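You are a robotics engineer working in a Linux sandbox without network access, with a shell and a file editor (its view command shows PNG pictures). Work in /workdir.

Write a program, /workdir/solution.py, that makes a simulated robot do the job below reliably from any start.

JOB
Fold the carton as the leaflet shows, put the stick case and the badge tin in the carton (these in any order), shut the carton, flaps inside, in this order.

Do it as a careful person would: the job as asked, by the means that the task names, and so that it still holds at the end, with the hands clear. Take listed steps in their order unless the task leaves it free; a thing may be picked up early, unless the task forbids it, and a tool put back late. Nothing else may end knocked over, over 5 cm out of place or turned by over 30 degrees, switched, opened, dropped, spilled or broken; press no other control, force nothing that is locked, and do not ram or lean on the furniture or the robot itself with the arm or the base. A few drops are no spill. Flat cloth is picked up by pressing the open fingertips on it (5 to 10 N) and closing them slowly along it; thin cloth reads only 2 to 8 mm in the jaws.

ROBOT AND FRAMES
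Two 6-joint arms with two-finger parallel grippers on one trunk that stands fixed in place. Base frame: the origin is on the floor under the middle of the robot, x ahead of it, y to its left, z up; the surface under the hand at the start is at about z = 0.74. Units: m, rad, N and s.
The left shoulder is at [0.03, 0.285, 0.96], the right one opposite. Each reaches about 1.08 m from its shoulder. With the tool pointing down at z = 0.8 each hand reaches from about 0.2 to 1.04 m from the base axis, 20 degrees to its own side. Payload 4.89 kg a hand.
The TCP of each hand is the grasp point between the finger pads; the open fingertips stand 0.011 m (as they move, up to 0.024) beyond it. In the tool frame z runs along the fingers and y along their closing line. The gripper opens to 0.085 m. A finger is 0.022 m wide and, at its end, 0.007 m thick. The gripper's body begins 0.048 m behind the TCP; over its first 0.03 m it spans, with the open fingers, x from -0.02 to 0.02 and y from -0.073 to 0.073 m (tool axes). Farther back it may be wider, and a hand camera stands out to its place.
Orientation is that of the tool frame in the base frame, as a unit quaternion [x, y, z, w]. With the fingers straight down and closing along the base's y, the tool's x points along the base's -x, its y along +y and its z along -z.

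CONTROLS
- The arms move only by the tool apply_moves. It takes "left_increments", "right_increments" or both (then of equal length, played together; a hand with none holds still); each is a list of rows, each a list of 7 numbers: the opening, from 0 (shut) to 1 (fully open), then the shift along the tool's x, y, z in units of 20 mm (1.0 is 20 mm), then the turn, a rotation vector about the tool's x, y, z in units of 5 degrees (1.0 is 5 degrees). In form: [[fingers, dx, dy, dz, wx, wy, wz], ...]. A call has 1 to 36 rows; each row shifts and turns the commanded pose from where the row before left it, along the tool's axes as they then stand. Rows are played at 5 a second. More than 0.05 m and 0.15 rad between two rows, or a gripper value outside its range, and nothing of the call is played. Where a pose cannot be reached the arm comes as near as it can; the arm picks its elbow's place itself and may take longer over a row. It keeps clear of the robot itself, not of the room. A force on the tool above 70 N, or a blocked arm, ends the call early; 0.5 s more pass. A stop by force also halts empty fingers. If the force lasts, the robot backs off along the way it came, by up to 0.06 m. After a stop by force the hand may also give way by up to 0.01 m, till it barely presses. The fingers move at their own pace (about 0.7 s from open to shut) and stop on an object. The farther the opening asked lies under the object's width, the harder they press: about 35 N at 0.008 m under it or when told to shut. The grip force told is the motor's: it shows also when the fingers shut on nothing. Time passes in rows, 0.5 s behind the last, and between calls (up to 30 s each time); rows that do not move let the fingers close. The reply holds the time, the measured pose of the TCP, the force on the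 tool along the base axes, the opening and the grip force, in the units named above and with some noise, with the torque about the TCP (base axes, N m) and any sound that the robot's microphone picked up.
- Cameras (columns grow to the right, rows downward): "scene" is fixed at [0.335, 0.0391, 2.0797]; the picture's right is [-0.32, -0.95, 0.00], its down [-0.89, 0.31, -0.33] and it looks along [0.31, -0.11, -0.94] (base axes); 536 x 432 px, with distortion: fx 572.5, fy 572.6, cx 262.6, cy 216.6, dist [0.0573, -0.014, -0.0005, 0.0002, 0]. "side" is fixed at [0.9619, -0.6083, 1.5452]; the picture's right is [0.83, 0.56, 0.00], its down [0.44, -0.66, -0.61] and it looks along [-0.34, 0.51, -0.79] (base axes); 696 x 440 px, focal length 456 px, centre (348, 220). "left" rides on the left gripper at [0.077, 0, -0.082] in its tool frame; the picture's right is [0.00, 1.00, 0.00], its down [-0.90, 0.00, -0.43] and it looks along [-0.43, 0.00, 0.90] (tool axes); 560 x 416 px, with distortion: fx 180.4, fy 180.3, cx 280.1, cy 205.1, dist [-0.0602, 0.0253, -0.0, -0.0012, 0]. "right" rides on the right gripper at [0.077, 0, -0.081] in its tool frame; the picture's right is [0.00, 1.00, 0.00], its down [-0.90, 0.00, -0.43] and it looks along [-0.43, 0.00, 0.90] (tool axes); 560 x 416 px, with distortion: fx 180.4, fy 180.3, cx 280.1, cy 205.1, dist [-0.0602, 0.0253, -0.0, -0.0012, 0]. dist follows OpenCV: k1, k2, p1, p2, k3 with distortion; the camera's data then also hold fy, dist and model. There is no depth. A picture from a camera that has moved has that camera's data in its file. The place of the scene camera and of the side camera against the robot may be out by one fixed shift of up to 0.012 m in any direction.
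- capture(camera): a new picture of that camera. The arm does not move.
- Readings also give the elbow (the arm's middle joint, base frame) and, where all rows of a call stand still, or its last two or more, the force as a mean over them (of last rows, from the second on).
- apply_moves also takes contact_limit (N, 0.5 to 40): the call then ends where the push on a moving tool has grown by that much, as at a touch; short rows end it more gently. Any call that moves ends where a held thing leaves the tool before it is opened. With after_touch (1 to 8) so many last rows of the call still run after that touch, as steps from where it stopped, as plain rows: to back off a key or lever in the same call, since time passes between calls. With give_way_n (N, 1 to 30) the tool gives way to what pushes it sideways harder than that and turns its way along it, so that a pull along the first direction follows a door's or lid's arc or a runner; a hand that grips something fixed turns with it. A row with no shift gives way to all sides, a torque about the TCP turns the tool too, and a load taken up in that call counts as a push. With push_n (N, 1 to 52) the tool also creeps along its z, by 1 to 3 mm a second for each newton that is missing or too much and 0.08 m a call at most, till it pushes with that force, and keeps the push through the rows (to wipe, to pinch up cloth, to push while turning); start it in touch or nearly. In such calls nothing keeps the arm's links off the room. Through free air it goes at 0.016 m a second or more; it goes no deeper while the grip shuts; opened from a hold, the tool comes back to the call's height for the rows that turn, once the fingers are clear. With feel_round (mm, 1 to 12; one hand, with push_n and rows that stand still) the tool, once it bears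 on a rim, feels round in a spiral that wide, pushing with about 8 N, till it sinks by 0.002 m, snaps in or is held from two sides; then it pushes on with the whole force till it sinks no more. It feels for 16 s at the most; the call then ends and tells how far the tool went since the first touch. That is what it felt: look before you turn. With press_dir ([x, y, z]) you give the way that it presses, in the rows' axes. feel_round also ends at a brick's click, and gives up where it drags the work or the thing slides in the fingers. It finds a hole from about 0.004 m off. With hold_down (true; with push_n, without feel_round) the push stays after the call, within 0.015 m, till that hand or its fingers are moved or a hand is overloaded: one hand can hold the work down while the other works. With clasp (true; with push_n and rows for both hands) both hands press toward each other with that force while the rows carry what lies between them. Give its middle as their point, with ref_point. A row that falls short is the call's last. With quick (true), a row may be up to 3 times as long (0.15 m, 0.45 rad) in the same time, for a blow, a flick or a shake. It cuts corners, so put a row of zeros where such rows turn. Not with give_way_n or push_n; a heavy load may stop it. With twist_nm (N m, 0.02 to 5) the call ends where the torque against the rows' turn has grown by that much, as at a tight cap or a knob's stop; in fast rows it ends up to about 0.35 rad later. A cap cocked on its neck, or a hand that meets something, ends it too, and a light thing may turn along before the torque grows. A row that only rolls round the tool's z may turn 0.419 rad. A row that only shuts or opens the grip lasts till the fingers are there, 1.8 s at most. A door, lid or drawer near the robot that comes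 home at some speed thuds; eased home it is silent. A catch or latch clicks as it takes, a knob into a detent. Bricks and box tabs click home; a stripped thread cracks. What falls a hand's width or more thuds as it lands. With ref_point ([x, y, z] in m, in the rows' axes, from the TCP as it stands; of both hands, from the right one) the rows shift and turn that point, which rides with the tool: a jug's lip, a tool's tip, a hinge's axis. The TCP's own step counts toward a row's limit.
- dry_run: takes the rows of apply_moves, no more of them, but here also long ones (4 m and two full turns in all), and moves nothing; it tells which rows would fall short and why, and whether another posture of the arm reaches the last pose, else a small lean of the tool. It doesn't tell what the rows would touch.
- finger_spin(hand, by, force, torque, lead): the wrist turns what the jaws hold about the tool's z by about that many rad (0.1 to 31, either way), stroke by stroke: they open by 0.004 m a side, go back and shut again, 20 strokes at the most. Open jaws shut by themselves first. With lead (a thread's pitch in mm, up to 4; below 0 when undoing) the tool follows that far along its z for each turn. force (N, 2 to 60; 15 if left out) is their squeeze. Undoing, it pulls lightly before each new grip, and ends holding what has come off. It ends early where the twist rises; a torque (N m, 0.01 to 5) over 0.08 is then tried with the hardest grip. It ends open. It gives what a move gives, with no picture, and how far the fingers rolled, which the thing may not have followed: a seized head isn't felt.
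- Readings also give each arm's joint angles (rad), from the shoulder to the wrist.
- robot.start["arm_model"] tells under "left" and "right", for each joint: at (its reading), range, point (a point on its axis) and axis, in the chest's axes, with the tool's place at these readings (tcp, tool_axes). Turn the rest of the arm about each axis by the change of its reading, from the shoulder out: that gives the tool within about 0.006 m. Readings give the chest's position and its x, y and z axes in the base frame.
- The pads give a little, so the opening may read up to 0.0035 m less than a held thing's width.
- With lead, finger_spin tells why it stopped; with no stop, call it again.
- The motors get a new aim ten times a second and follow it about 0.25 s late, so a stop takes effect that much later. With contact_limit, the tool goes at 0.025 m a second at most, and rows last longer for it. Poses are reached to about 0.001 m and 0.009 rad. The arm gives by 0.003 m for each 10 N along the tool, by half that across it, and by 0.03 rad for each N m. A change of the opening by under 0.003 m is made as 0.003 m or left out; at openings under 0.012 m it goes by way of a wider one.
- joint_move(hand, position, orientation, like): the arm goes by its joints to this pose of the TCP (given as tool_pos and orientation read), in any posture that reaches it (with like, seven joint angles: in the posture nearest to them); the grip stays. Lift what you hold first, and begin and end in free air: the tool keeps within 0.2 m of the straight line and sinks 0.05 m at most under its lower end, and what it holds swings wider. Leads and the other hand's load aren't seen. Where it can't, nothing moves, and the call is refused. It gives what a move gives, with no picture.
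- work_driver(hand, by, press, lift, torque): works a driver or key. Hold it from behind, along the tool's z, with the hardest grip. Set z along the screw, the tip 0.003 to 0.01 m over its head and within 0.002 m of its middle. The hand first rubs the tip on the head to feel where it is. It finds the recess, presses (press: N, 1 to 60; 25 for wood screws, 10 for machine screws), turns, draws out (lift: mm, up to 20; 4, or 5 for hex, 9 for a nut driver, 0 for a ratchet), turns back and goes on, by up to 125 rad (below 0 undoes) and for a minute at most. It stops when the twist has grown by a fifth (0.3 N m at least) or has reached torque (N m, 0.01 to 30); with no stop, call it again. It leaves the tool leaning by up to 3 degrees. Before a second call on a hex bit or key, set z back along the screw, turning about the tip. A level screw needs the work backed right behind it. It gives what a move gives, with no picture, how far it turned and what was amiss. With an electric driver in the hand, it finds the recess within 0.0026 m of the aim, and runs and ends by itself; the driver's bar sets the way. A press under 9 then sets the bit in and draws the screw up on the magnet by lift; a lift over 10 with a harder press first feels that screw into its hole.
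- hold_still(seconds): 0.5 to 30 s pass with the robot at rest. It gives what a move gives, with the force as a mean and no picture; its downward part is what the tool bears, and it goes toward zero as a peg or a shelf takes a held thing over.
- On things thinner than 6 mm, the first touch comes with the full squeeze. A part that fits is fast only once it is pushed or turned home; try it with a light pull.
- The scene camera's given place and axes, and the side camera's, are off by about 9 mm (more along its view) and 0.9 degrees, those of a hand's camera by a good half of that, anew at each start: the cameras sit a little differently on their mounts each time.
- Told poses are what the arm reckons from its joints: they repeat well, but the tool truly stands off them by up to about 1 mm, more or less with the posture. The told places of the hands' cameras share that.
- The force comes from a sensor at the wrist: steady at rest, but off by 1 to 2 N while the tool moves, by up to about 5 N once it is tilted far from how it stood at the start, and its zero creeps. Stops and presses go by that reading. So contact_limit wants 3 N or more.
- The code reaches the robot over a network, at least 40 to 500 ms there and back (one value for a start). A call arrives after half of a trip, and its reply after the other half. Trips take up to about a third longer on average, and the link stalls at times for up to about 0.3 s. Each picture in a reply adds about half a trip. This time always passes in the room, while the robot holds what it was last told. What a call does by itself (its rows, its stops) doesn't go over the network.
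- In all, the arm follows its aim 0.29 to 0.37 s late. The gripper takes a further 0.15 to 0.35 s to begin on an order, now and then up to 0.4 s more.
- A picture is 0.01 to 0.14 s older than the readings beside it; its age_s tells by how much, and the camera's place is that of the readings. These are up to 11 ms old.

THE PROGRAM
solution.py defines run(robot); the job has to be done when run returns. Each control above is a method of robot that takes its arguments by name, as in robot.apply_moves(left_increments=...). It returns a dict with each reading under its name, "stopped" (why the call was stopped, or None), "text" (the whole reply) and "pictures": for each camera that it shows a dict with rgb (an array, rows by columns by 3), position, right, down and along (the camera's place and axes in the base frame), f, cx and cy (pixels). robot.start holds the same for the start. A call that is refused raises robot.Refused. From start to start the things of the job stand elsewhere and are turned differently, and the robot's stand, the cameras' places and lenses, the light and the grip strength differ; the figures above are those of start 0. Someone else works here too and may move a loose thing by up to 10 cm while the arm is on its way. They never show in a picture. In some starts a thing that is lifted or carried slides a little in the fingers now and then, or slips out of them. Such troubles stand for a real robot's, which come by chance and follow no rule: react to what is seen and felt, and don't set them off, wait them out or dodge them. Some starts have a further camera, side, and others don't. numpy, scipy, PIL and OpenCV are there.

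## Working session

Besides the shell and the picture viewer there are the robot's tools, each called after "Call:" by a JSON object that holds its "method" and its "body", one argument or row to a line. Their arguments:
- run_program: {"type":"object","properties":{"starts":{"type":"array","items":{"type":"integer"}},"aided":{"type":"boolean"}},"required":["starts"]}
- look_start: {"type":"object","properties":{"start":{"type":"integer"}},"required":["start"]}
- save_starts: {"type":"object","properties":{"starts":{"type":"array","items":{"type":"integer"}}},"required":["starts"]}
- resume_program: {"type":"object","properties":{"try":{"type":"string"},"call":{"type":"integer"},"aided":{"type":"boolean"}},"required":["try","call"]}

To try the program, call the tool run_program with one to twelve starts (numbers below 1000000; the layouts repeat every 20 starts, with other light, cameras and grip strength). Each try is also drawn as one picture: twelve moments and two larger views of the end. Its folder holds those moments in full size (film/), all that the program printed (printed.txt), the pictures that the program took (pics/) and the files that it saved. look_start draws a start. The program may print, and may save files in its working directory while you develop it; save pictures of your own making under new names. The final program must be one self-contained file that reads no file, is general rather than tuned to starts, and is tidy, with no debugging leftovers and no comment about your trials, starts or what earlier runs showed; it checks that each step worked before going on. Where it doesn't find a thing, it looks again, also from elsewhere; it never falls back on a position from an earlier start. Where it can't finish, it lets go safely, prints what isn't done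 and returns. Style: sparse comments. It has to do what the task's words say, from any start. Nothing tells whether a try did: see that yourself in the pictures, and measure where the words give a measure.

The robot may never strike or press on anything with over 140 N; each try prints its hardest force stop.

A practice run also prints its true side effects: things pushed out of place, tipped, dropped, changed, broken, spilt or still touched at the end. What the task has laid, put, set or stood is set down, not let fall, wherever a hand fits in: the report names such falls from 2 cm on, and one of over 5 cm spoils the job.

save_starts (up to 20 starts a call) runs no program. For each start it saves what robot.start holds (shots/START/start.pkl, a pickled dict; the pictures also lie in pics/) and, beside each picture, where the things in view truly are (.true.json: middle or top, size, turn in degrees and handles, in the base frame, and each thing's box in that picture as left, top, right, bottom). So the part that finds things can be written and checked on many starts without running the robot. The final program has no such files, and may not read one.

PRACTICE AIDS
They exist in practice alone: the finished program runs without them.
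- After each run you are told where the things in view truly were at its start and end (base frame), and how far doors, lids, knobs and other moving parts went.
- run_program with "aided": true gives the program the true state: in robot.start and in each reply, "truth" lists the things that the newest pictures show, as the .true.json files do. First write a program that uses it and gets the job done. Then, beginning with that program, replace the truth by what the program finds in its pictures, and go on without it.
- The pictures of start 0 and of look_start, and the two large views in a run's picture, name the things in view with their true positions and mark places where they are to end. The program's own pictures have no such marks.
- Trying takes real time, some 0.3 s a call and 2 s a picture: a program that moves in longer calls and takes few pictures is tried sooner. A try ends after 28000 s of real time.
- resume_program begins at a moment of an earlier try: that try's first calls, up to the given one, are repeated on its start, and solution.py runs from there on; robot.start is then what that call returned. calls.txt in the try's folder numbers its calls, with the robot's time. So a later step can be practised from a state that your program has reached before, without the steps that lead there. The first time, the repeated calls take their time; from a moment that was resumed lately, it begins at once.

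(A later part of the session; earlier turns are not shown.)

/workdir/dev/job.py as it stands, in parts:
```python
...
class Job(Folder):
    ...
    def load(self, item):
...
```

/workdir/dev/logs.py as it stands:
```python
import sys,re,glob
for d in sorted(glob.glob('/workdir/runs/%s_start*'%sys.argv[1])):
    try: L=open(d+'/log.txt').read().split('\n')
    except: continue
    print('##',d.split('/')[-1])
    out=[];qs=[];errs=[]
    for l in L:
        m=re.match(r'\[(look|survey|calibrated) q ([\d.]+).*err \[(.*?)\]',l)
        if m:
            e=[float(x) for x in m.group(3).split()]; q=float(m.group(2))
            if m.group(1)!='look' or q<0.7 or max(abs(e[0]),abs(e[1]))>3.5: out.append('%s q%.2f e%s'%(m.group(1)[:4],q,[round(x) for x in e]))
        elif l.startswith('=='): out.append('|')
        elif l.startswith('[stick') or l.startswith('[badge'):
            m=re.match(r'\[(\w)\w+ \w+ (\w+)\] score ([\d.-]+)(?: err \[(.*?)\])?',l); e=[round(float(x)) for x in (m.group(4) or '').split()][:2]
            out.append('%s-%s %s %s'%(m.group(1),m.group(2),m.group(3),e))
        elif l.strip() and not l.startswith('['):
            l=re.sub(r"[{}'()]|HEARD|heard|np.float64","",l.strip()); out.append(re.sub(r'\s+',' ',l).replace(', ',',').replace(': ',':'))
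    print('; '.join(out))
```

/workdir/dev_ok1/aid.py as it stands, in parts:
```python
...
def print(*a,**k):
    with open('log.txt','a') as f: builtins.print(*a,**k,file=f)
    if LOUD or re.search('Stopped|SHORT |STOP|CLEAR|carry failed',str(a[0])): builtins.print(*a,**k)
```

Call:
{"method": "run_program", "body": {
  "starts": [36,37,38,39,20,24,26,28],
  "aided": true
}}

```text
start 36: the program ran to its end; ended at 877 s after 353 calls; force stops 0; side effects: none; picture: runs/065_start36/film.png
truly, at the start (base frame, m): carton middle [0.662, 0.181, 0.741], turned 166.0 degrees; stick case middle [0.777, -0.152, 0.748], turned 92.0 degrees; carton inside top [0.662, 0.18, 0.743], turned 166.0 degrees; badge tin middle [0.692, 0.415, 0.748], turned -18.0 degrees; carton lid flap middle [0.591, -0.097, 0.741], turned to 0.0 degrees (shut 90.0, open 0.0); carton lid middle [0.614, -0.009, 0.741], turned to -0.0 degrees (shut 90.0, open 0.0); carton right front ear middle [0.585, 0.307, 0.741], turned to -0.0 degrees (shut 90.0, open 0.0); carton right lid wing middle [0.52, 0.012, 0.741], turned to 0.0 degrees (shut 90.0, open 0.0); carton inner wall middle [0.701, 0.332, 0.741], turned to 0.0 degrees (shut 90.0, open 0.0); carton wall top middle [0.694, 0.306, 0.741], turned to -0.0 degrees (shut 90.0, open 0.0); carton left lid wing middle [0.705, -0.035, 0.741], turned to 0.0 degrees (shut 90.0, open 0.0); carton front wall middle [0.687, 0.279, 0.741], turned to -0.0 degrees (shut 90.0, open 0.0); carton back wall middle [0.637, 0.084, 0.741], turned to -0.0 degrees (shut 90.0, open 0.0); carton right back ear middle [0.535, 0.111, 0.741], turned to 0.0 degrees (shut 90.0, open 0.0); carton left back ear middle [0.739, 0.058, 0.741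], turned to 0.0 degrees (shut 90.0, open 0.0); carton right side middle [0.56, 0.208, 0.741], turned to 0.0 degrees (shut 90.0, open 0.0)
truly, at the end (base frame, m): carton middle [0.663, 0.16, 0.741], turned 180.0 degrees; stick case middle [0.64, 0.16, 0.751], turned -90.0 degrees; carton inside top [0.663, 0.158, 0.743], turned 180.0 degrees; badge tin middle [0.698, 0.157, 0.751], turned -18.0 degrees; carton wall top middle [0.664, 0.233, 0.79], turned to 88.2 degrees (shut 90.0, open 0.0); carton front wall middle [0.664, 0.237, 0.766], turned to 89.4 degrees (shut 90.0, open 0.0); carton inner wall middle [0.664, 0.23, 0.766], turned to 90.9 degrees (shut 90.0, open 0.0); carton right front ear middle [0.611, 0.234, 0.766], turned to 89.6 degrees (shut 90.0, open 0.0); carton lid flap middle [0.664, 0.225, 0.764], turned to 84.9 degrees (shut 90.0, open 0.0); carton left front ear middle [0.716, 0.233, 0.766], turned to 89.6 degrees (shut 90.0, open 0.0); carton lid middle [0.663, 0.153, 0.787], turned to 94.8 degrees (shut 90.0, open 0.0); carton right side middle [0.581, 0.161, 0.766], turned to 89.6 degrees (shut 90.0, open 0.0); carton right lid wing middle [0.586, 0.156, 0.768], turned to 89.6 degrees (shut 90.0, open 0.0); carton left lid wing middle [0.738, 0.155, 0.768], turned to 95.5 degrees (shut 90.0, open 0.0); carton left side middle [0.745, 0.159, 0.766], turned to 89.6 degrees (shut 90.0, open 0.0); carton right back ear middle [0.608, 0.087, 0.766], turned to 89.4 degrees (shut 90.0, open 0.0)
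truly, parts that move: carton lid flap turns from 90 (shut) to 0 (open) degrees: 0 at the start, 0 to 99.1 on the way, 84.9 at the end; carton lid turns from 90 (shut) to 0 (open) degrees: -0 at the start, -7.8 to 94.8 on the way, 94.8 at the end; carton right front ear turns from 90 (shut) to 0 (open) degrees: -0 at the start, -27.9 to 137.2 on the way, 89.6 at the end; carton right lid wing turns from 90 (shut) to 0 (open) degrees: 0 at the start, 0 to 162.1 on the way, 89.6 at the end; carton inner wall turns from 90 (shut) to 0 (open) degrees: 0 at the start, 0 to 121.1 on the way, 90.9 at the end; carton wall top turns from 90 (shut) to 0 (open) degrees: -0 at the start, -0 to 94.1 on the way, 88.2 at the end; carton left lid wing turns from 90 (shut) to 0 (open) degrees: 0 at the start, 0 to 163.3 on the way, 95.5 at the end; carton front wall turns from 90 (shut) to 0 (open) degrees: -0 at the start, -0 to 92.2 on the way, 89.4 at the end

start 37: the program ran to its end; ended at 934 s after 351 calls; force stops 0; side effects: none; picture: runs/065_start37/film.png
truly, at the start (base frame, m): carton middle [0.555, 0.023, 0.741], turned 33.0 degrees; stick case middle [0.642, -0.252, 0.748], turned -11.0 degrees; carton inside top [0.554, 0.025, 0.743], turned 33.0 degrees; badge tin middle [0.526, 0.486, 0.748], turned 107.0 degrees; carton inner wall middle [0.641, -0.106, 0.741], turned to 0.0 degrees (shut 90.0, open 0.0); carton right lid wing middle [0.525, 0.242, 0.741], turned to 0.0 degrees (shut 90.0, open 0.0); carton wall top middle [0.626, -0.084, 0.741], turned to -0.0 degrees (shut 90.0, open 0.0); carton right back ear middle [0.588, 0.165, 0.741], turned to 0.0 degrees (shut 90.0, open 0.0); carton left front ear middle [0.523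, -0.12, 0.741], turned to -0.0 degrees (shut 90.0, open 0.0); carton front wall middle [0.611, -0.061, 0.741], turned to -0.0 degrees (shut 90.0, open 0.0); leaflet middle [0.883, 0.203, 0.873], turned -83.0 degrees; carton lid middle [0.447, 0.187, 0.741], turned to -0.0 degrees (shut 90.0, open 0.0); carton right side middle [0.643, 0.081, 0.741], turned to -0.0 degrees (shut 90.0, open 0.0); carton right front ear middle [0.7, -0.004, 0.741], turned to -0.0 degrees (shut 90.0, open 0.0); carton back wall middle [0.5, 0.107, 0.741], turned to -0.0 degrees (shut 90.0, open 0.0); carton lid flap middle [0.397, 0.263, 0.741], turned to 0.0 degrees (shut 90.0, open 0.0)
truly, at the end (base frame, m): carton middle [0.514, -0.077, 0.741], turned 0.0 degrees; stick case middle [0.489, -0.072, 0.751], turned -89.0 degrees; carton inside top [0.514, -0.076, 0.743], turned 0.0 degrees; badge tin middle [0.551, -0.074, 0.751], turned 107.0 degrees; carton wall top middle [0.514, -0.151, 0.79], turned to 89.8 degrees (shut 90.0, open 0.0); carton front wall middle [0.514, -0.154, 0.766], turned to 89.4 degrees (shut 90.0, open 0.0); carton inner wall middle [0.514, -0.147, 0.766], turned to 89.3 degrees (shut 90.0, open 0.0); carton left front ear middle [0.462, -0.151, 0.766], turned to 89.6 degrees (shut 90.0, open 0.0); carton lid flap middle [0.514, -0.142, 0.764], turned to 84.7 degrees (shut 90.0, open 0.0); carton right front ear middle [0.566, -0.151, 0.766], turned to 89.6 degrees (shut 90.0, open 0.0); carton lid middle [0.514, -0.07, 0.786], turned to 94.9 degrees (shut 90.0, open 0.0); carton left side middle [0.432, -0.077, 0.766], turned to 89.7 degrees (shut 90.0, open 0.0); carton left lid wing middle [0.437, -0.072, 0.768], turned to 89.8 degrees (shut 90.0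, open 0.0); carton right lid wing middle [0.59, -0.072, 0.768], turned to 93.6 degrees (shut 90.0, open 0.0); carton right side middle [0.596, -0.077, 0.766], turned to 89.7 degrees (shut 90.0, open 0.0); carton left back ear middle [0.459, -0.004, 0.766], turned to 89.4 degrees (shut 90.0, open 0.0)
truly, parts that move: carton inner wall turns from 90 (shut) to 0 (open) degrees: 0 at the start, 0 to 121.2 on the way, 89.3 at the end; carton right lid wing turns from 90 (shut) to 0 (open) degrees: 0 at the start, 0 to 159.9 on the way, 93.6 at the end; carton wall top turns from 90 (shut) to 0 (open) degrees: -0 at the start, -0.3 to 91.9 on the way, 89.8 at the end; carton right back ear turns from 90 (shut) to 0 (open) degrees: 0 at the start, -26.5 to 138.7 on the way, 89.4 at the end; carton left front ear turns from 90 (shut) to 0 (open) degrees: -0 at the start, -29.8 to 137.1 on the way, 89.6 at the end; carton front wall turns from 90 (shut) to 0 (open) degrees: -0 at the start, -0 to 91.8 on the way, 89.4 at the end; carton lid turns from 90 (shut) to 0 (open) degrees: -0 at the start, -6.5 to 94.9 on the way, 94.9 at the end; carton right side turns from 90 (shut) to 0 (open) degrees: -0 at the start, -0 to 145.6 on the way, 89.7 at the end

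start 38: the program ran to its end; ended at 847 s after 380 calls; force stops 0; side effects: none; picture: runs/065_start38/film.png
truly, at the start (base frame, m): carton middle [0.719, 0.034, 0.741], turned 131.0 degrees; stick case middle [0.735, -0.339, 0.748], turned 140.0 degrees; carton inside top [0.718, 0.033, 0.743], turned 131.0 degrees; badge tin middle [0.841, 0.3, 0.748], turned 81.0 degrees; carton right side middle [0.65, 0.114, 0.741], turned to 0.0 degrees (shut 90.0, open 0.0); carton left lid wing middle [0.631, -0.168, 0.741], turned to 0.0 degrees (shut 90.0, open 0.0); carton right back ear middle [0.574, 0.048, 0.741], turned to 0.0 degrees (shut 90.0, open 0.0); carton right front ear middle [0.728, 0.181, 0.741], turned to -0.0 degrees (shut 90.0, open 0.0); carton lid middle [0.571, -0.094, 0.741], turned to -0.0 degrees (shut 90.0, open 0.0); carton lid flap middle [0.502, -0.154, 0.741], turned to 0.0 degrees (shut 90.0, open 0.0); carton left back ear middle [0.712, -0.111, 0.741], turned to 0.0 degrees (shut 90.0, open 0.0); carton back wall middle [0.643, -0.032, 0.741], turned to -0.0 degrees (shut 90.0, open 0.0); carton right lid wing middle [0.506, -0.024, 0.741], turned to 0.0 degrees (shut 90.0, open 0.0); carton front wall middle [0.795, 0.1, 0.741], turned to -0.0 degrees (shut 90.0, open 0.0); carton wall top middle [0.816, 0.118, 0.741], turned to -0.0 degrees (shut 90.0, open 0.0); carton left side middle [0.788, -0.046, 0.741], turned to -0.0 degrees (shut 90.0, open 0.0)
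truly, at the end (base frame, m): carton middle [0.664, 0.064, 0.741], turned 179.0 degrees; stick case middle [0.641, 0.065, 0.751], turned 90.0 degrees; carton inside top [0.664, 0.063, 0.743], turned 179.0 degrees; badge tin middle [0.7, 0.06, 0.751], turned 80.0 degrees; carton wall top middle [0.665, 0.138, 0.79], turned to 88.8 degrees (shut 90.0, open 0.0); carton front wall middle [0.665, 0.141, 0.766], turned to 89.4 degrees (shut 90.0, open 0.0); carton inner wall middle [0.665, 0.134, 0.766], turned to 90.3 degrees (shut 90.0, open 0.0); carton right front ear middle [0.613, 0.138, 0.766], turned to 89.6 degrees (shut 90.0, open 0.0); carton lid flap middle [0.665, 0.129, 0.765], turned to 85.2 degrees (shut 90.0, open 0.0); carton left front ear middle [0.718, 0.137, 0.766], turned to 89.6 degrees (shut 90.0, open 0.0); carton lid middle [0.664, 0.057, 0.787], turned to 94.4 degrees (shut 90.0, open 0.0); carton right side middle [0.583, 0.065, 0.766], turned to 89.6 degrees (shut 90.0, open 0.0); carton right lid wing middle [0.587, 0.061, 0.769], turned to 89.4 degrees (shut 90.0, open 0.0); carton left lid wing middle [0.74, 0.059, 0.769], turned to 94.6 degrees (shut 90.0, open 0.0); carton left side middle [0.746, 0.063, 0.766], turned to 89.6 degrees (shut 90.0, open 0.0); carton right back ear middle [0.609, -0.008, 0.766], turned to 89.4 degrees (shut 90.0, open 0.0)
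truly, parts that move: carton right side turns from 90 (shut) to 0 (open) degrees: 0 at the start, 0 to 148.5 on the way, 89.6 at the end; carton left lid wing turns from 90 (shut) to 0 (open) degrees: 0 at the start, 0 to 162.3 on the way, 94.6 at the end; carton right back ear turns from 90 (shut) to 0 (open) degrees: 0 at the start, -35.7 to 136 on the way, 89.4 at the end; carton right front ear turns from 90 (shut) to 0 (open) degrees: -0 at the start, -35.8 to 137.9 on the way, 89.6 at the end; carton lid turns from 90 (shut) to 0 (open) degrees: -0 at the start, -8.2 to 94.4 on the way, 94.4 at the end; carton lid flap turns from 90 (shut) to 0 (open) degrees: 0 at the start, 0 to 101.5 on the way, 85.2 at the end; carton left back ear turns from 90 (shut) to 0 (open) degrees: 0 at the start, -25 to 138.5 on the way, 89.5 at the end; carton back wall turns from 90 (shut) to 0 (open) degrees: -0 at the start, -1 to 90.6 on the way, 87.5 at the end
STOP stopped in row 7 (right hand): the held thing left the tool; the comma
    carry failed 54.0

start 39: the program ran to its end; ended at 796 s after 351 calls; force stops 0; side effects: none; picture: runs/065_start39/film.png
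truly, at the start (base frame, m): carton middle [0.676, -0.133, 0.741], turned 31.0 degrees; stick case middle [0.592, -0.422, 0.748], turned -115.0 degrees; carton inside top [0.675, -0.131, 0.743], turned 31.0 degrees; badge tin middle [0.751, 0.154, 0.748], turned -24.0 degrees; carton left front ear middle [0.637, -0.275, 0.741], turned to -0.0 degrees (shut 90.0, open 0.0); carton right lid wing middle [0.656, 0.087, 0.741], turned to 0.0 degrees (shut 90.0, open 0.0); carton lid flap middle [0.529, 0.114, 0.741], turned to 0.0 degrees (shut 90.0, open 0.0); carton inner wall middle [0.755, -0.266, 0.741], turned to 0.0 degrees (shut 90.0, open 0.0); carton lid middle [0.575, 0.036, 0.741], turned to 0.0 degrees (shut 90.0, open 0.0); carton left side middle [0.585, -0.187, 0.741], turned to -0.0 degrees (shut 90.0, open 0.0); carton wall top middle [0.741, -0.243, 0.741], turned to -0.0 degrees (shut 90.0, open 0.0); carton front wall middle [0.727, -0.219, 0.741], turned to -0.0 degrees (shut 90.0, open 0.0); carton right back ear middle [0.715, 0.007, 0.741], turned to 0.0 degrees (shut 90.0, open 0.0); carton left lid wing middle [0.492, -0.01, 0.741], turned to 0.0 degrees (shut 90.0, open 0.0); carton back wall middle [0.624, -0.046, 0.741], turned to -0.0 degrees (shut 90.0, open 0.0); carton left back ear middle [0.534, -0.101, 0.741], turned to 0.0 degrees (shut 90.0, open 0.0)
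truly, at the end (base frame, m): carton middle [0.613, -0.137, 0.741], turned 0.0 degrees; stick case middle [0.592, -0.14, 0.751], turned -91.0 degrees; carton inside top [0.613, -0.136, 0.743], turned 0.0 degrees; badge tin middle [0.65, -0.134, 0.751], turned -25.0 degrees; carton wall top middle [0.614, -0.211, 0.79], turned to 89.3 degrees (shut 90.0, open 0.0); carton front wall middle [0.614, -0.214, 0.766], turned to 89.4 degrees (shut 90.0, open 0.0); carton inner wall middle [0.614, -0.207, 0.766], turned to 89.9 degrees (shut 90.0, open 0.0); carton lid flap middle [0.614, -0.202, 0.767], turned to 86.1 degrees (shut 90.0, open 0.0); carton left front ear middle [0.561, -0.211, 0.766], turned to 89.6 degrees (shut 90.0, open 0.0); carton right front ear middle [0.666, -0.21, 0.766], turned to 89.6 degrees (shut 90.0, open 0.0); carton lid middle [0.613, -0.13, 0.788], turned to 93.6 degrees (shut 90.0, open 0.0); carton left lid wing middle [0.537, -0.133, 0.77], turned to 91.0 degrees (shut 90.0, open 0.0); carton left side middle [0.532, -0.137, 0.766], turned to 89.4 degrees (shut 90.0, open 0.0); carton right lid wing middle [0.689, -0.133, 0.77], turned to 94.2 degrees (shut 90.0, open 0.0); carton right side middle [0.695, -0.137, 0.766], turned to 89.4 degrees (shut 90.0, open 0.0); carton left back ear middle [0.558, -0.064, 0.766], turned to 89.4 degrees (shut 90.0, open 0.0)
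truly, parts that move: carton left front ear turns from 90 (shut) to 0 (open) degrees: -0 at the start, -28.2 to 137.5 on the way, 89.6 at the end; carton right lid wing turns from 90 (shut) to 0 (open) degrees: 0 at the start, 0 to 161.6 on the way, 94.2 at the end; carton lid flap turns from 90 (shut) to 0 (open) degrees: 0 at the start, 0 to 103.2 on the way, 86.1 at the end; carton inner wall turns from 90 (shut) to 0 (open) degrees: 0 at the start, -0.1 to 120.8 on the way, 89.9 at the end; carton lid turns from 90 (shut) to 0 (open) degrees: 0 at the start, -9.2 to 93.6 on the way, 93.6 at the end; carton left side turns from 90 (shut) to 0 (open) degrees: -0 at the start, -0 to 146.8 on the way, 89.4 at the end; carton wall top turns from 90 (shut) to 0 (open) degrees: -0 at the start, -0.1 to 94.2 on the way, 89.3 at the end; carton front wall turns from 90 (shut) to 0 (open) degrees: -0 at the start, -0 to 92.1 on the way, 89.4 at the end

start 20: the program ran to its end; ended at 845 s after 332 calls; force stops 0; side effects: none; picture: runs/065_start20/film.png
truly, at the start (base frame, m): carton middle [0.649, -0.096, 0.741], turned -7.0 degrees; stick case middle [0.76, -0.41, 0.748], turned -81.0 degrees; carton inside top [0.65, -0.094, 0.743], turned -7.0 degrees; badge tin middle [0.843, 0.298, 0.748], turned 98.0 degrees; carton left lid wing middle [0.58, 0.114, 0.741], turned to 0.0 degrees (shut 90.0, open 0.0); carton lid flap middle [0.686, 0.189, 0.741], turned to 0.0 degrees (shut 90.0, open 0.0); carton lid middle [0.674, 0.099, 0.741], turned to 0.0 degrees (shut 90.0, open 0.0); carton right lid wing middle [0.769, 0.09, 0.741], turned to 0.0 degrees (shut 90.0, open 0.0); carton back wall middle [0.662, 0.004, 0.741], turned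 to -0.0 degrees (shut 90.0, open 0.0); carton left back ear middle [0.557, 0.017, 0.741], turned to 0.0 degrees (shut 90.0, open 0.0); carton right back ear middle [0.767, -0.01, 0.741], turned to 0.0 degrees (shut 90.0, open 0.0); carton inner wall middle [0.63, -0.25, 0.741], turned to 0.0 degrees (shut 90.0, open 0.0); carton wall top middle [0.633, -0.223, 0.741], turned to -0.0 degrees (shut 90.0, open 0.0); carton left side middle [0.545, -0.083, 0.741], turned to -0.0 degrees (shut 90.0, open 0.0); carton left front ear middle [0.532, -0.184, 0.741], turned to -0.0 degrees (shut 90.0, open 0.0); carton front wall middle [0.637, -0.196, 0.741], turned to -0.0 degrees (shut 90.0, open 0.0)
truly, at the end (base frame, m): carton middle [0.661, -0.142, 0.741], turned -1.0 degrees; stick case middle [0.637, -0.136, 0.751], turned -91.0 degrees; carton inside top [0.661, -0.14, 0.743], turned -1.0 degrees; badge tin middle [0.7, -0.141, 0.751], turned 96.0 degrees; carton wall top middle [0.659, -0.215, 0.79], turned to 88.5 degrees (shut 90.0, open 0.0); carton front wall middle [0.659, -0.219, 0.766], turned to 89.4 degrees (shut 90.0, open 0.0); carton inner wall middle [0.659, -0.212, 0.766], turned to 90.7 degrees (shut 90.0, open 0.0); carton lid flap middle [0.659, -0.207, 0.764], turned to 84.8 degrees (shut 90.0, open 0.0); carton left front ear middle [0.607, -0.214, 0.766], turned to 89.6 degrees (shut 90.0, open 0.0); carton right front ear middle [0.712, -0.216, 0.766], turned to 89.6 degrees (shut 90.0, open 0.0); carton lid middle [0.661, -0.135, 0.787], turned to 94.8 degrees (shut 90.0, open 0.0); carton left side middle [0.579, -0.14, 0.766], turned to 89.7 degrees (shut 90.0, open 0.0); carton left lid wing middle [0.583, -0.136, 0.768], turned to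 89.4 degrees (shut 90.0, open 0.0); carton right lid wing middle [0.736, -0.138, 0.768], turned to 93.9 degrees (shut 90.0, open 0.0); carton right side middle [0.742, -0.143, 0.766], turned to 89.7 degrees (shut 90.0, open 0.0); carton back wall middle [0.662, -0.064, 0.766], turned to 87.5 degrees (shut 90.0, open 0.0)
truly, parts that move: carton left lid wing turns from 90 (shut) to 0 (open) degrees: 0 at the start, 0 to 162.7 on the way, 89.4 at the end; carton lid flap turns from 90 (shut) to 0 (open) degrees: 0 at the start, 0 to 99.7 on the way, 84.8 at the end; carton lid turns from 90 (shut) to 0 (open) degrees: 0 at the start, -9.2 to 94.8 on the way, 94.8 at the end; carton right lid wing turns from 90 (shut) to 0 (open) degrees: 0 at the start, 0 to 160.7 on the way, 93.9 at the end; carton back wall turns from 90 (shut) to 0 (open) degrees: -0 at the start, -1.2 to 90.6 on the way, 87.5 at the end; carton left back ear turns from 90 (shut) to 0 (open) degrees: 0 at the start, -24.2 to 138.1 on the way, 89.5 at the end; carton right back ear turns from 90 (shut) to 0 (open) degrees: 0 at the start, -26.9 to 138.1 on the way, 89.5 at the end; carton inner wall turns from 90 (shut) to 0 (open) degrees: 0 at the start, 0 to 122.3 on the way, 90.7 at the end

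start 24: the program ran to its end; ended at 866 s after 358 calls; force stops 0; side effects: none; picture: runs/065_start24/film.png
truly, at the start (base frame, m): carton middle [0.847, 0.176, 0.741], turned 165.0 degrees; stick case middle [0.776, -0.277, 0.748], turned 160.0 degrees; carton inside top [0.847, 0.175, 0.743], turned 165.0 degrees; badge tin middle [0.798, 0.42, 0.748], turned -112.0 degrees; carton right lid wing middle [0.704, 0.008, 0.741], turned to 0.0 degrees (shut 90.0, open 0.0); carton right front ear middle [0.772, 0.302, 0.741], turned to -0.0 degrees (shut 90.0, open 0.0); carton lid flap middle [0.774, -0.101, 0.741], turned to 0.0 degrees (shut 90.0, open 0.0); carton lid middle [0.797, -0.013, 0.741], turned to 0.0 degrees (shut 90.0, open 0.0); carton right back ear middle [0.72, 0.107, 0.741], turned to 0.0 degrees (shut 90.0, open 0.0); carton right side middle [0.745, 0.203, 0.741], turned to -0.0 degrees (shut 90.0, open 0.0); carton inner wall middle [0.887, 0.326, 0.741], turned to 0.0 degrees (shut 90.0, open 0.0); carton wall top middle [0.88, 0.3, 0.741], turned to -0.0 degrees (shut 90.0, open 0.0); carton front wall middle [0.873, 0.274, 0.741], turned to -0.0 degrees (shut 90.0, open 0.0); carton back wall middle [0.822, 0.079, 0.741], turned to -0.0 degrees (shut 90.0, open 0.0); carton left lid wing middle [0.889, -0.041, 0.741], turned to 0.0 degrees (shut 90.0, open 0.0); carton left front ear middle [0.976, 0.249, 0.741], turned to -0.0 degrees (shut 90.0, open 0.0)
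truly, at the end (base frame, m): carton middle [0.711, 0.002, 0.741], turned 179.0 degrees; stick case middle [0.688, 0.002, 0.751], turned 89.0 degrees; carton inside top [0.711, 0.001, 0.743], turned 179.0 degrees; carton wall top middle [0.711, 0.076, 0.79], turned to 88.1 degrees (shut 90.0, open 0.0); carton front wall middle [0.711, 0.079, 0.766], turned to 89.4 degrees (shut 90.0, open 0.0); carton inner wall middle [0.711, 0.072, 0.766], turned to 91.1 degrees (shut 90.0, open 0.0); carton lid flap middle [0.711, 0.067, 0.765], turned to 85.3 degrees (shut 90.0, open 0.0); carton right front ear middle [0.659, 0.076, 0.766], turned to 89.6 degrees (shut 90.0, open 0.0); carton left front ear middle [0.764, 0.075, 0.766], turned to 89.6 degrees (shut 90.0, open 0.0); carton lid middle [0.71, -0.005, 0.787], turned to 94.4 degrees (shut 90.0, open 0.0); carton right lid wing middle [0.633, -0.002, 0.769], turned to 89.9 degrees (shut 90.0, open 0.0); carton right side middle [0.629, 0.003, 0.766], turned to 89.5 degrees (shut 90.0, open 0.0); carton left lid wing middle [0.786, -0.003, 0.769], turned to 93.4 degrees (shut 90.0, open 0.0); carton left side middle [0.792, 0.001, 0.766], turned to 89.5 degrees (shut 90.0, open 0.0); carton right back ear middle [0.655, -0.071, 0.766], turned to 89.5 degrees (shut 90.0, open 0.0); carton back wall middle [0.71, -0.075, 0.766], turned to 87.5 degrees (shut 90.0, open 0.0)
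truly, parts that move: carton right lid wing turns from 90 (shut) to 0 (open) degrees: 0 at the start, 0 to 159.1 on the way, 89.9 at the end; carton right front ear turns from 90 (shut) to 0 (open) degrees: -0 at the start, -31.3 to 136.9 on the way, 89.6 at the end; carton lid flap turns from 90 (shut) to 0 (open) degrees: 0 at the start, -0.3 to 102.2 on the way, 85.3 at the end; carton lid turns from 90 (shut) to 0 (open) degrees: 0 at the start, -7.6 to 94.4 on the way, 94.4 at the end; carton right back ear turns from 90 (shut) to 0 (open) degrees: 0 at the start, -31.2 to 134.8 on the way, 89.5 at the end; carton right side turns from 90 (shut) to 0 (open) degrees: -0 at the start, -0 to 147.4 on the way, 89.5 at the end; carton inner wall turns from 90 (shut) to 0 (open) degrees: 0 at the start, 0 to 120.9 on the way, 91.1 at the end; carton wall top turns from 90 (shut) to 0 (open) degrees: -0 at the start, -0.2 to 88.3 on the way, 88.1 at the end

start 26: the program ran to its end; ended at 826 s after 358 calls; force stops 0; side effects: none; picture: runs/065_start26/film.png
truly, at the start (base frame, m): carton middle [0.663, -0.05, 0.741], turned 8.0 degrees; stick case middle [0.861, -0.063, 0.748], turned 154.0 degrees; carton inside top [0.663, -0.048, 0.743], turned 8.0 degrees; badge tin middle [0.846, 0.116, 0.748], turned 86.0 degrees; carton left front ear middle [0.573, -0.167, 0.741], turned to -0.0 degrees (shut 90.0, open 0.0); carton inner wall middle [0.685, -0.204, 0.741], turned to 0.0 degrees (shut 90.0, open 0.0); carton wall top middle [0.682, -0.177, 0.741], turned to -0.0 degrees (shut 90.0, open 0.0); carton front wall middle [0.678, -0.15, 0.741], turned to -0.0 degrees (shut 90.0, open 0.0); carton lid flap middle [0.622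, 0.234, 0.741], turned to 0.0 degrees (shut 90.0, open 0.0); carton left side middle [0.559, -0.065, 0.741], turned to -0.0 degrees (shut 90.0, open 0.0); carton right lid wing middle [0.729, 0.161, 0.741], turned to 0.0 degrees (shut 90.0, open 0.0); carton lid middle [0.635, 0.144, 0.741], turned to 0.0 degrees (shut 90.0, open 0.0); carton right front ear middle [0.782, -0.136, 0.741], turned to -0.0 degrees (shut 90.0, open 0.0); carton left lid wing middle [0.54, 0.133, 0.741], turned to 0.0 degrees (shut 90.0, open 0.0); carton right side middle [0.768, -0.035, 0.741], turned to -0.0 degrees (shut 90.0, open 0.0); carton left back ear middle [0.545, 0.034, 0.741], turned to 0.0 degrees (shut 90.0, open 0.0)
truly, at the end (base frame, m): carton middle [0.662, -0.063, 0.741], turned 1.0 degrees; stick case middle [0.64, -0.058, 0.751], turned 91.0 degrees; carton inside top [0.662, -0.062, 0.743], turned 1.0 degrees; badge tin middle [0.7, -0.059, 0.751], turned 87.0 degrees; carton wall top middle [0.663, -0.137, 0.79], turned to 88.1 degrees (shut 90.0, open 0.0); carton front wall middle [0.664, -0.14, 0.766], turned to 89.4 degrees (shut 90.0, open 0.0); carton inner wall middle [0.663, -0.133, 0.766], turned to 91.0 degrees (shut 90.0, open 0.0); carton left front ear middle [0.611, -0.137, 0.766], turned to 89.6 degrees (shut 90.0, open 0.0); carton lid flap middle [0.663, -0.128, 0.764], turned to 84.9 degrees (shut 90.0, open 0.0); carton right front ear middle [0.716, -0.136, 0.766], turned to 89.6 degrees (shut 90.0, open 0.0); carton lid middle [0.662, -0.056, 0.787], turned to 94.8 degrees (shut 90.0, open 0.0); carton left side middle [0.581, -0.065, 0.766], turned to 89.6 degrees (shut 90.0, open 0.0); carton left lid wing middle [0.585, -0.06, 0.768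], turned to 90.1 degrees (shut 90.0, open 0.0); carton right lid wing middle [0.738, -0.057, 0.768], turned to 94.7 degrees (shut 90.0, open 0.0); carton right side middle [0.744, -0.062, 0.766], turned to 89.6 degrees (shut 90.0, open 0.0); carton left back ear middle [0.607, 0.009, 0.766], turned to 89.5 degrees (shut 90.0, open 0.0)
truly, parts that move: carton left front ear turns from 90 (shut) to 0 (open) degrees: -0 at the start, -30.4 to 136.8 on the way, 89.6 at the end; carton inner wall turns from 90 (shut) to 0 (open) degrees: 0 at the start, 0 to 120.7 on the way, 91 at the end; carton wall top turns from 90 (shut) to 0 (open) degrees: -0 at the start, -0.2 to 88.9 on the way, 88.1 at the end; carton front wall turns from 90 (shut) to 0 (open) degrees: -0 at the start, -0 to 92.3 on the way, 89.4 at the end; carton lid flap turns from 90 (shut) to 0 (open) degrees: 0 at the start, -0.1 to 101.9 on the way, 84.9 at the end; carton left side turns from 90 (shut) to 0 (open) degrees: -0 at the start, -0 to 147.3 on the way, 89.6 at the end; carton right lid wing turns from 90 (shut) to 0 (open) degrees: 0 at the start, 0 to 162.4 on the way, 94.7 at the end; carton lid turns from 90 (shut) to 0 (open) degrees: 0 at the start, -6 to 94.8 on the way, 94.8 at the end

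start 28: the program ran to its end; ended at 806 s after 355 calls; force stops 0; side effects: none; picture: runs/065_start28/film.png
truly, at the start (base frame, m): carton middle [0.652, 0.089, 0.741], turned 11.0 degrees; stick case middle [0.579, -0.197, 0.748], turned 174.0 degrees; carton inside top [0.651, 0.091, 0.743], turned 11.0 degrees; badge tin middle [0.712, 0.434, 0.748], turned 116.0 degrees; carton left front ear middle [0.568, -0.032, 0.741], turned to -0.0 degrees (shut 90.0, open 0.0); carton right lid wing middle [0.706, 0.303, 0.741], turned to 0.0 degrees (shut 90.0, open 0.0); carton lid flap middle [0.596, 0.371, 0.741], turned to 0.0 degrees (shut 90.0, open 0.0); carton inner wall middle [0.682, -0.063, 0.741], turned to 0.0 degrees (shut 90.0, open 0.0); carton wall top middle [0.677, -0.036, 0.741], turned to -0.0 degrees (shut 90.0, open 0.0); carton lid middle [0.613, 0.282, 0.741], turned to 0.0 degrees (shut 90.0, open 0.0); carton front wall middle [0.671, -0.01, 0.741], turned to -0.0 degrees (shut 90.0, open 0.0); carton left side middle [0.548, 0.069, 0.741], turned to -0.0 degrees (shut 90.0, open 0.0); carton right back ear middle [0.736, 0.208, 0.741], turned to 0.0 degrees (shut 90.0, open 0.0); carton back wall middle [0.632, 0.188, 0.741], turned to -0.0 degrees (shut 90.0, open 0.0); carton left lid wing middle [0.519, 0.266, 0.741], turned to 0.0 degrees (shut 90.0, open 0.0); leaflet middle [0.919, 0.147, 0.873], turned -79.0 degrees
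truly, at the end (base frame, m): carton middle [0.571, -0.115, 0.741], turned 1.0 degrees; stick case middle [0.549, -0.107, 0.751], turned 91.0 degrees; carton inside top [0.571, -0.114, 0.743], turned 1.0 degrees; badge tin middle [0.608, -0.11, 0.751], turned 118.0 degrees; carton wall top middle [0.573, -0.189, 0.79], turned to 88.3 degrees (shut 90.0, open 0.0); carton front wall middle [0.573, -0.192, 0.766], turned to 89.4 degrees (shut 90.0, open 0.0); carton left front ear middle [0.521, -0.19, 0.766], turned to 89.6 degrees (shut 90.0, open 0.0); carton inner wall middle [0.573, -0.185, 0.766], turned to 90.8 degrees (shut 90.0, open 0.0); carton lid flap middle [0.573, -0.18, 0.764], turned to 84.8 degrees (shut 90.0, open 0.0); carton right front ear middle [0.625, -0.188, 0.766], turned to 89.6 degrees (shut 90.0, open 0.0); carton lid middle [0.571, -0.108, 0.787], turned to 94.8 degrees (shut 90.0, open 0.0); carton left side middle [0.49, -0.117, 0.766], turned to 89.7 degrees (shut 90.0, open 0.0); carton left lid wing middle [0.494, -0.112, 0.768], turned to 90.2 degrees (shut 90.0, open 0.0); carton right lid wing middle [0.647, -0.109, 0.768], turned to 94.3 degrees (shut 90.0, open 0.0); carton right side middle [0.653, -0.114, 0.766], turned to 89.7 degrees (shut 90.0, open 0.0); carton left back ear middle [0.515, -0.043, 0.766], turned to 89.4 degrees (shut 90.0, open 0.0)
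truly, parts that move: carton left front ear turns from 90 (shut) to 0 (open) degrees: -0 at the start, -39.9 to 137.9 on the way, 89.6 at the end; carton right lid wing turns from 90 (shut) to 0 (open) degrees: 0 at the start, 0 to 161.5 on the way, 94.3 at the end; carton lid flap turns from 90 (shut) to 0 (open) degrees: 0 at the start, 0 to 102 on the way, 84.8 at the end; carton inner wall turns from 90 (shut) to 0 (open) degrees: 0 at the start, 0 to 121.2 on the way, 90.8 at the end; carton wall top turns from 90 (shut) to 0 (open) degrees: -0 at the start, -0.1 to 92.8 on the way, 88.3 at the end; carton lid turns from 90 (shut) to 0 (open) degrees: 0 at the start, -11 to 94.8 on the way, 94.8 at the end; carton front wall turns from 90 (shut) to 0 (open) degrees: -0 at the start, -0 to 91.7 on the way, 89.4 at the end; carton left side turns from 90 (shut) to 0 (open) degrees: -0 at the start, -0 to 149.4 on the way, 89.7 at the end
```

```bash
cd /workdir; rm -rf dev_ok2; cp -r dev dev_ok2; python3 dev/logs.py 065 | sed 's/look q[^;]*; //g' | cut -c1-900; grep -h drift runs/065*/log.txt | awk '{print}' | sort | uniq -c | sort -rn | head -20; grep -c drift runs/065*/log.txt
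```

```text
## 065_start20
|; surv q0.83 e[2, -1, 0]; s-seek 0.69 [-9, 18]; b-seek 0.70 [-2, -1]; drift right [1.1 1.1 0.4] 0.4; cali q0.96 e[0, 0, 0]; |; side,-1:88; side,1:87; |; back ear,-1:81,back ear,1:83; front ear,-1:78,front ear,1:79; |; drift right [-1.3 0. 0.3] 0.0; front:50; pinch w 9.6 grip 14 [-3.7 -2.6 5.7];  :click,click; press [-8.9 5.8 32.9] click; front:90,top:90,inner:90; |; drift left [-1.2 -0.3 0.5] 0.3; flap:55; drift left [-1.2 -0.3 0.2] 0.3; wing,-1:95; drift left [-1.1 0.3 0.8] 0.0; wing,1:95; |; b-close 0.84 [2, 0]; grip w 50.7 38 N; drift left [-0.3 -1.1 1.1] 0.5; drift left [-1. 0.2 0.7] 0.5; back:39; |; s-close 0.82 [0, -1]; grip w 40.0 38 N; s-loaded 0.76 [-1, -4]; |; drift right [-0.5 0. -1.3] 0.3; b-close 0.78 [-3, 0]; grip w 50.7 38 N; drift right [-0.3 -0.4 -1.2] 0.2; b-loaded 0.75 [2, -1]; |; drift left [-0.2 -1.4 0.6] 0.1; back:54,lid:40,flap:52; back:84,lid:98,flap:87
## 065_start24
|; surv q0.96 e[-1, 1, -1]; s-seek 0.78 [6, -6]; b-seek 0.63 [7, 7]; s-close 0.83 [2, -2]; grip w 40.0 21 N; drift right [-2. -0.1 0.2] 0.2; cali q0.95 e[0, 0, 0]; |; drift right [-1.4 0.4 0.8] 0.4; side,-1:87; drift right [-1. 0.4 1.1] 0.2; side,1:86; |; drift right [-0.8 0.3 1.1] 0.3; back ear,-1:78,back ear,1:81; front ear,-1:78,front ear,1:81; |; front:50; pinch w 10.4 grip 9 [-6.6 3.7 8.9];  :click,click; press [-7.1 -3.6 26.7] click; drift left [-0.1 -0.9 1.2] 0.3; front:90,top:90,inner:90; |; drift right [-1.2 -0. 0.4] 0.6; flap:55; wing,-1:95; wing,1:93; |; drift right [ 1.2 -0.3 -0.1] 0.4; s-close 0.69 [1, 1]; grip w 40.0 20 N; back:40; |; s-close 0.83 [3, 0]; grip w 40.0 21 N; s-loaded 0.80 [0, -6]; |; drift left [ 0.4 -1.2 -0.9] 0.3; b-close 0.81 [0, -1]; grip w 51.2 21 N; b-loaded 0.78 [4, 1]; |; drift right [ 0.3 1.4 -0.5] 0.7; back:54,lid:46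,flap:63; back:87,lid:108,flap:87
## 065_start26
|; drift right [ 0.8 -0.4 0.8] 0.0; surv q0.95 e[-4, 0, 0]; s-seek 0.51 [3, -8]; b-seek 0.71 [-6, -2]; s-close 0.83 [-3, -3]; grip w 40.0 20 N; drift right [-1.6 0.2 -0.8] 0.3; b-close 0.83 [-6, 0]; grip w 51.1 19 N; drift left [0. 0.7 1.4] 0.2; cali q0.95 e[0, 0, 0]; |; drift left [-0.8 0.2 1. ] 0.3; side,-1:87; side,1:86; |; back ear,-1:81,back ear,1:79; front ear,-1:78,front ear,1:81; |; drift right [-0.8 0.1 1.1] 0.5; front:50; drift right [-0.9 -0.2 0.9] 0.3; pinch w 10.0 grip 9 [-5. -0.3 1.9];  :click,click; press [-7.6 3.5 25.9] click; front:90,top:90,inner:90; |; flap:55; drift left [-0.8 0.1 1. ] 0.4; wing,-1:98; drift left [ 0.3 -0.4 1.3] 0.3; wing,1:95; |; b-close 0.61 [1, -3]; grip w 50.7 20 N; back:40; |; s-close 0.72 [2, 0]; grip w 40.0 19 N; s-loaded 0.79 [-1, -2]; |; b-close 0.82 [-1, -1]; grip w 51.1 20 N; b-loaded 0.78 [3, 0]; |; drift left [ 0.5 -1.2 0.4] 0.3; back:53,
## 065_start28
|; surv q0.78 e[-4, -11, 0]; s-seek 0.87 [0, -10]; b-seek 0.67 [0, -27]; s-close 0.85 [0, -7]; grip w 39.9 42 N; drift right [-1.3 0.4 0.3] 0.5; cali q0.96 e[0, 0, 0]; |; side,-1:86; side,1:87; |; back ear,-1:78,back ear,1:77; drift right [-0.9 -0.7 0.6] 0.2; front ear,-1:81,front ear,1:79; |; drift right [-1.3 -0.2 0.8] 0.2; front:52; pinch w 9.3 grip 17 [-4.3 -4.2 7.7];  :click,click; press [-9.9 5. 34. ] click; front:90,top:90,inner:90; |; flap:56; drift left [-1.4 0.1 0.7] 0.1; wing,-1:93; drift left [-0.8 -0.7 0.7] 0.2; wing,1:93; |; b-close 0.77 [-4, 0]; b-close 0.80 [-2, -2]; grip w 50.7 42 N; back:41; |; drift right [ 1. -0.3 1.4] 0.5; s-close 0.76 [2, 1]; grip w 39.9 42 N; s-loaded 0.76 [0, 2]; |; b-close 0.84 [1, 1]; grip w 50.4 42 N; b-loaded 0.78 [4, 0]; |; drift left [ 0.2 -1.8 0.5] 0.4; back:48,lid:21,flap:14;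 drift left [ 0.4 -1.9 -0.3] 0.4; back:89,lid:93,flap:87
## 065_start36
|; surv q0.97 e[-1, 3, 0]; s-seek 0.70 [-2, -1]; b-seek 0.76 [-2, -1]; s-close 0.71 [-1, 0]; grip w 40.0 34 N; drift right [1.1 0.2 0.6] 0.6; cali q0.95 e[-1, 0, 0]; |; side,-1:87; drift right [-1.1 -0.6 0.3] 0.1; side,1:87; |; back ear,-1:81,back ear,1:81; front ear,-1:78,front ear,1:82; |; front:50; pinch w 9.6 grip 16 [-4.7 2.8 3.2];  :click,click; press [-10.1 -6.2 36.3] click; front:90,top:90,inner:90; |; drift right [-0.9 -0.1 0.8] 0.1; drift right [-0.7 0.4 1. ] 0.1; flap:54; drift right [-1.5 0.5 1. ] 0.4; wing,-1:93; drift right [-1.2 0.3 0.5] 0.2; wing,1:95; |; s-close 0.71 [0, 0]; grip w 40.0 34 N; back:39; |; s-close 0.86 [-1, 0]; grip w 40.0 34 N; s-loaded 0.79 [-1, -4]; |; b-close 0.81 [1, 0]; grip w 51.1 34 N; b-loaded 0.77 [3, 1]; |; drift right [ 0.1 2. -0.7] 0.4; back:51,lid:43,flap:57; back:88,lid:95,flap:87
## 065_start37
|; surv q0.78 e[0, 8, 0]; s-seek 0.81 [-3, 6]; b-seek 0.84 [4, -6]; s-close 0.86 [-1, 3]; grip w 40.0 41 N; cali q0.95 e[0, 0, 0]; |; side,-1:87; side,1:87; |; drift left [-1.2 -0.3 0.6] 0.2; back ear,-1:78,back ear,1:81; front ear,-1:78,front ear,1:81; |; front:50; pinch w 9.6 grip 14 [-8.1 -1.3 5.8];  :click,click; press [-7.5 3.9 33.1] click; front:90,top:90,inner:90; |; flap:55; drift left [-1. 0.2 0.7] 0.3; wing,-1:93; drift left [-1.5 -0.7 0.3] 0.3; wing,1:95; |; drift left [-0.7 0.8 1. ] 0.4; b-close 0.79 [1, 0]; grip w 51.3 40 N; back:39; |; drift right [-0.8 -0.4 1.5] 0.6; s-close 0.71 [1, 1]; grip w 40.0 41 N; s-loaded 0.76 [-1, -2]; |; b-close 0.80 [-1, 1]; grip w 51.3 40 N; b-loaded 0.76 [3, 1]; |; drift left [-0.1 -1.5 -0.1] 0.2; back:59,lid:30,flap:40; back:85,lid:97,flap:87
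## 065_start38
|; surv q0.77 e[-4, 10, 0]; s-seek 0.74 [2, 1]; b-seek 0.74 [-10, -8]; s-close 0.81 [5, 2]; grip w 40.5 34 N; STOP stopped in row 7 right hand:the held thing left the tool; the comma; carry failed 54.0; s-close 0.81 [2, 3]; grip w 40.0 34 N; drift right [-1.2 0.1 0.1] 0.3; b-close 0.71 [-6, -5]; grip w 50.8 33 N; cali q0.95 e[0, 0, 0]; |; side,-1:87; drift right [-0.9 -0.5 0.8] 0.3; side,1:87; |; drift right [-0.7 0.6 -0.8] 0.2; drift right [-0.9 -0.7 0.8] 0.4; back ear,-1:78,back ear,1:80; front ear,-1:81,front ear,1:81; |; front:52; drift left [-1.2 0.4 0.1] 0.3; pinch w 9.5 grip 14 [-4.2 0.4 8.7];  :click,click; press [-9.6 -3.9 32.9] click; front:90,top:90,inner:90; |; flap:55; drift right [ 0.6 0.8 -0.7] 0.5; drift right [-1.2 -0.1 0.9] 0.2; wing,-1:93; wing,1:96; |; s-close 0.68 [1, 0]; grip w 40.0 34 N; drift right [-0.9 -0.5 0.8] 0.3; back:41; |; s-close 0.86 [2, 0]; grip w 40.0 
## 065_start39
|; surv q0.93 e[-2, -4, 0]; s-seek 0.79 [0, 2]; b-seek 0.76 [3, -5]; drift left [-0.3 1.2 0.9] 0.5; b-close 0.80 [6, -3]; grip w 50.9 31 N; drift left [-1.2 0.3 0.2] 0.2; cali q0.93 e[0, 1, 0]; |; drift left [-1.1 0.4 0.7] 0.3; side,-1:86; drift left [-1.3 0.1 -0.2] 0.1; side,1:87; |; drift left [-0.9 0.9 0.9] 0.1; back ear,-1:78,back ear,1:82; front ear,-1:78,front ear,1:86; |; front:49; pinch w 9.6 grip 13 [-5.8 -2.5 2.2];  :click,click; press [-10.2 5.2 36.9] click; front:90,top:90,inner:90; |; drift left [-0.5 0.3 1.4] 0.4; drift left [-1.1 -0.5 0.6] 0.2; flap:52; drift left [-1. 0.4 0.7] 0.2; drift left [-1.3 -0.2 0.9] 0.4; wing,-1:96; wing,1:96; |; drift left [-0.9 0.7 0.8] 0.1; b-close 0.79 [0, 1]; grip w 50.9 32 N; drift left [ 0.8 -1.5 -0.8] 0.2; drift left [-1. 1.1 0.3] 0.2; back:39; |; drift right [-1.7 -0.8 0.5] 0.2; s-close 0.80 [3, 3]; grip w 40.3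 32 N; s-loaded 0.79 [0, 4]
      2     drift right [-0.9 -0.5  0.8] 0.3
      1     drift right [1.1 1.1 0.4] 0.4
      1     drift right [1.1 0.2 0.6] 0.6
      1     drift right [-2.  -0.1  0.2] 0.2
      1     drift right [-1.7 -0.8  0.5] 0.2
      1     drift right [-1.6  0.2 -0.8] 0.3
      1     drift right [-1.5  0.5  1. ] 0.4
      1     drift right [-1.4  0.4  0.8] 0.4
      1     drift right [-1.3 -0.2  0.8] 0.2
      1     drift right [-1.3  0.4  0.3] 0.5
      1     drift right [-1.3  0.   0.3] 0.0
      1     drift right [-1.2 -0.1  0.9] 0.2
      1     drift right [-1.2 -0.   0.4] 0.6
      1     drift right [-1.2  0.3  0.5] 0.2
      1     drift right [-1.2  0.1  0.1] 0.3
      1     drift right [-1.1 -0.6  0.3] 0.1
      1     drift right [-1.   0.4  1.1] 0.2
      1     drift right [-0.9 -0.7  0.8] 0.4
      1     drift right [-0.9 -0.7  0.6] 0.2
      1     drift right [-0.9 -0.2  0.9] 0.3
runs/065_start20/log.txt:10
runs/065_start24/log.txt:9
runs/065_start26/log.txt:10
runs/065_start28/log.txt:8
runs/065_start36/log.txt:7
runs/065_start37/log.txt:6
runs/065_start38/log.txt:9
runs/065_start39/log.txt:13
```

View /workdir/runs/065_start38/film.png

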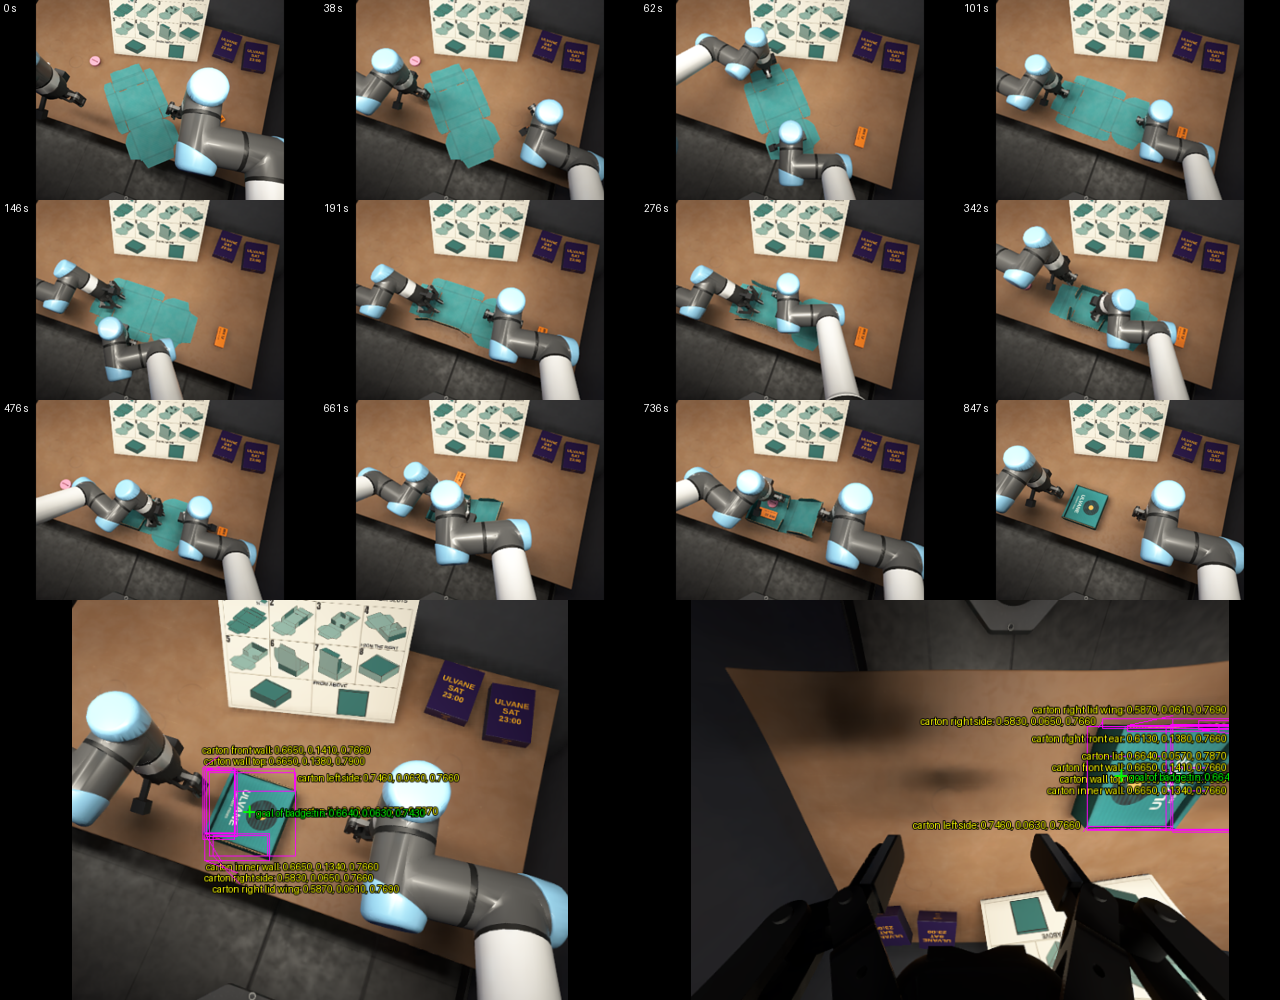

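```bash
cd /workdir && ls pics | head -30; python3 - <<'E'
import json,glob
J=json.load(open(glob.glob('shots/0/pics/*scene.true.json')[0]))
for t in (J if isinstance(J,list) else J['things']):
    if t['name'] in ('carton','carton back wall','carton lid flap','carton inside','leaflet','badge tin'): print(t)
E
ls /tmp/*.png | head -50
```

```text
a.png
leaf.png
scenes0.png
scenes1.png
t.png
{'name': 'carton', 'centre': [0.649, -0.096, 0.741], 'size': [0.163, 0.153, 0.003], 'yaw': -7.0, 'tilt': 0, 'foot_top_z': [0.74, 0.743], 'box': [244, 222, 322, 301]}
{'name': 'carton inside', 'top': [0.65, -0.094, 0.743], 'size': [0.136, 0.116], 'yaw': -7.0}
{'name': 'badge tin', 'centre': [0.843, 0.298, 0.748], 'size': [0.051, 0.051, 0.017], 'yaw': 98.0, 'tilt': 0, 'foot_top_z': [0.74, 0.757], 'box': [91, 229, 113, 251]}
{'name': 'carton lid flap', 'centre': [0.686, 0.189, 0.741], 'handles': [[0.687, 0.201, 0.741]], 'moves': 'turns', 'axis': [0.99, -0.13, 0.0], 'pivot': [0.683, 0.17, 0.741], 'now': 0.0, 'shut_open': [90.0, 0.0], 'box': [162, 256, 177, 315]}
{'name': 'carton back wall', 'centre': [0.662, 0.004, 0.741], 'moves': 'turns', 'axis': [0.99, -0.13, 0.0], 'pivot': [0.659, -0.02, 0.741], 'now': -0.0, 'shut_open': [90.0, 0.0], 'box': [225, 236, 258, 305]}
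/tmp/v.png
```

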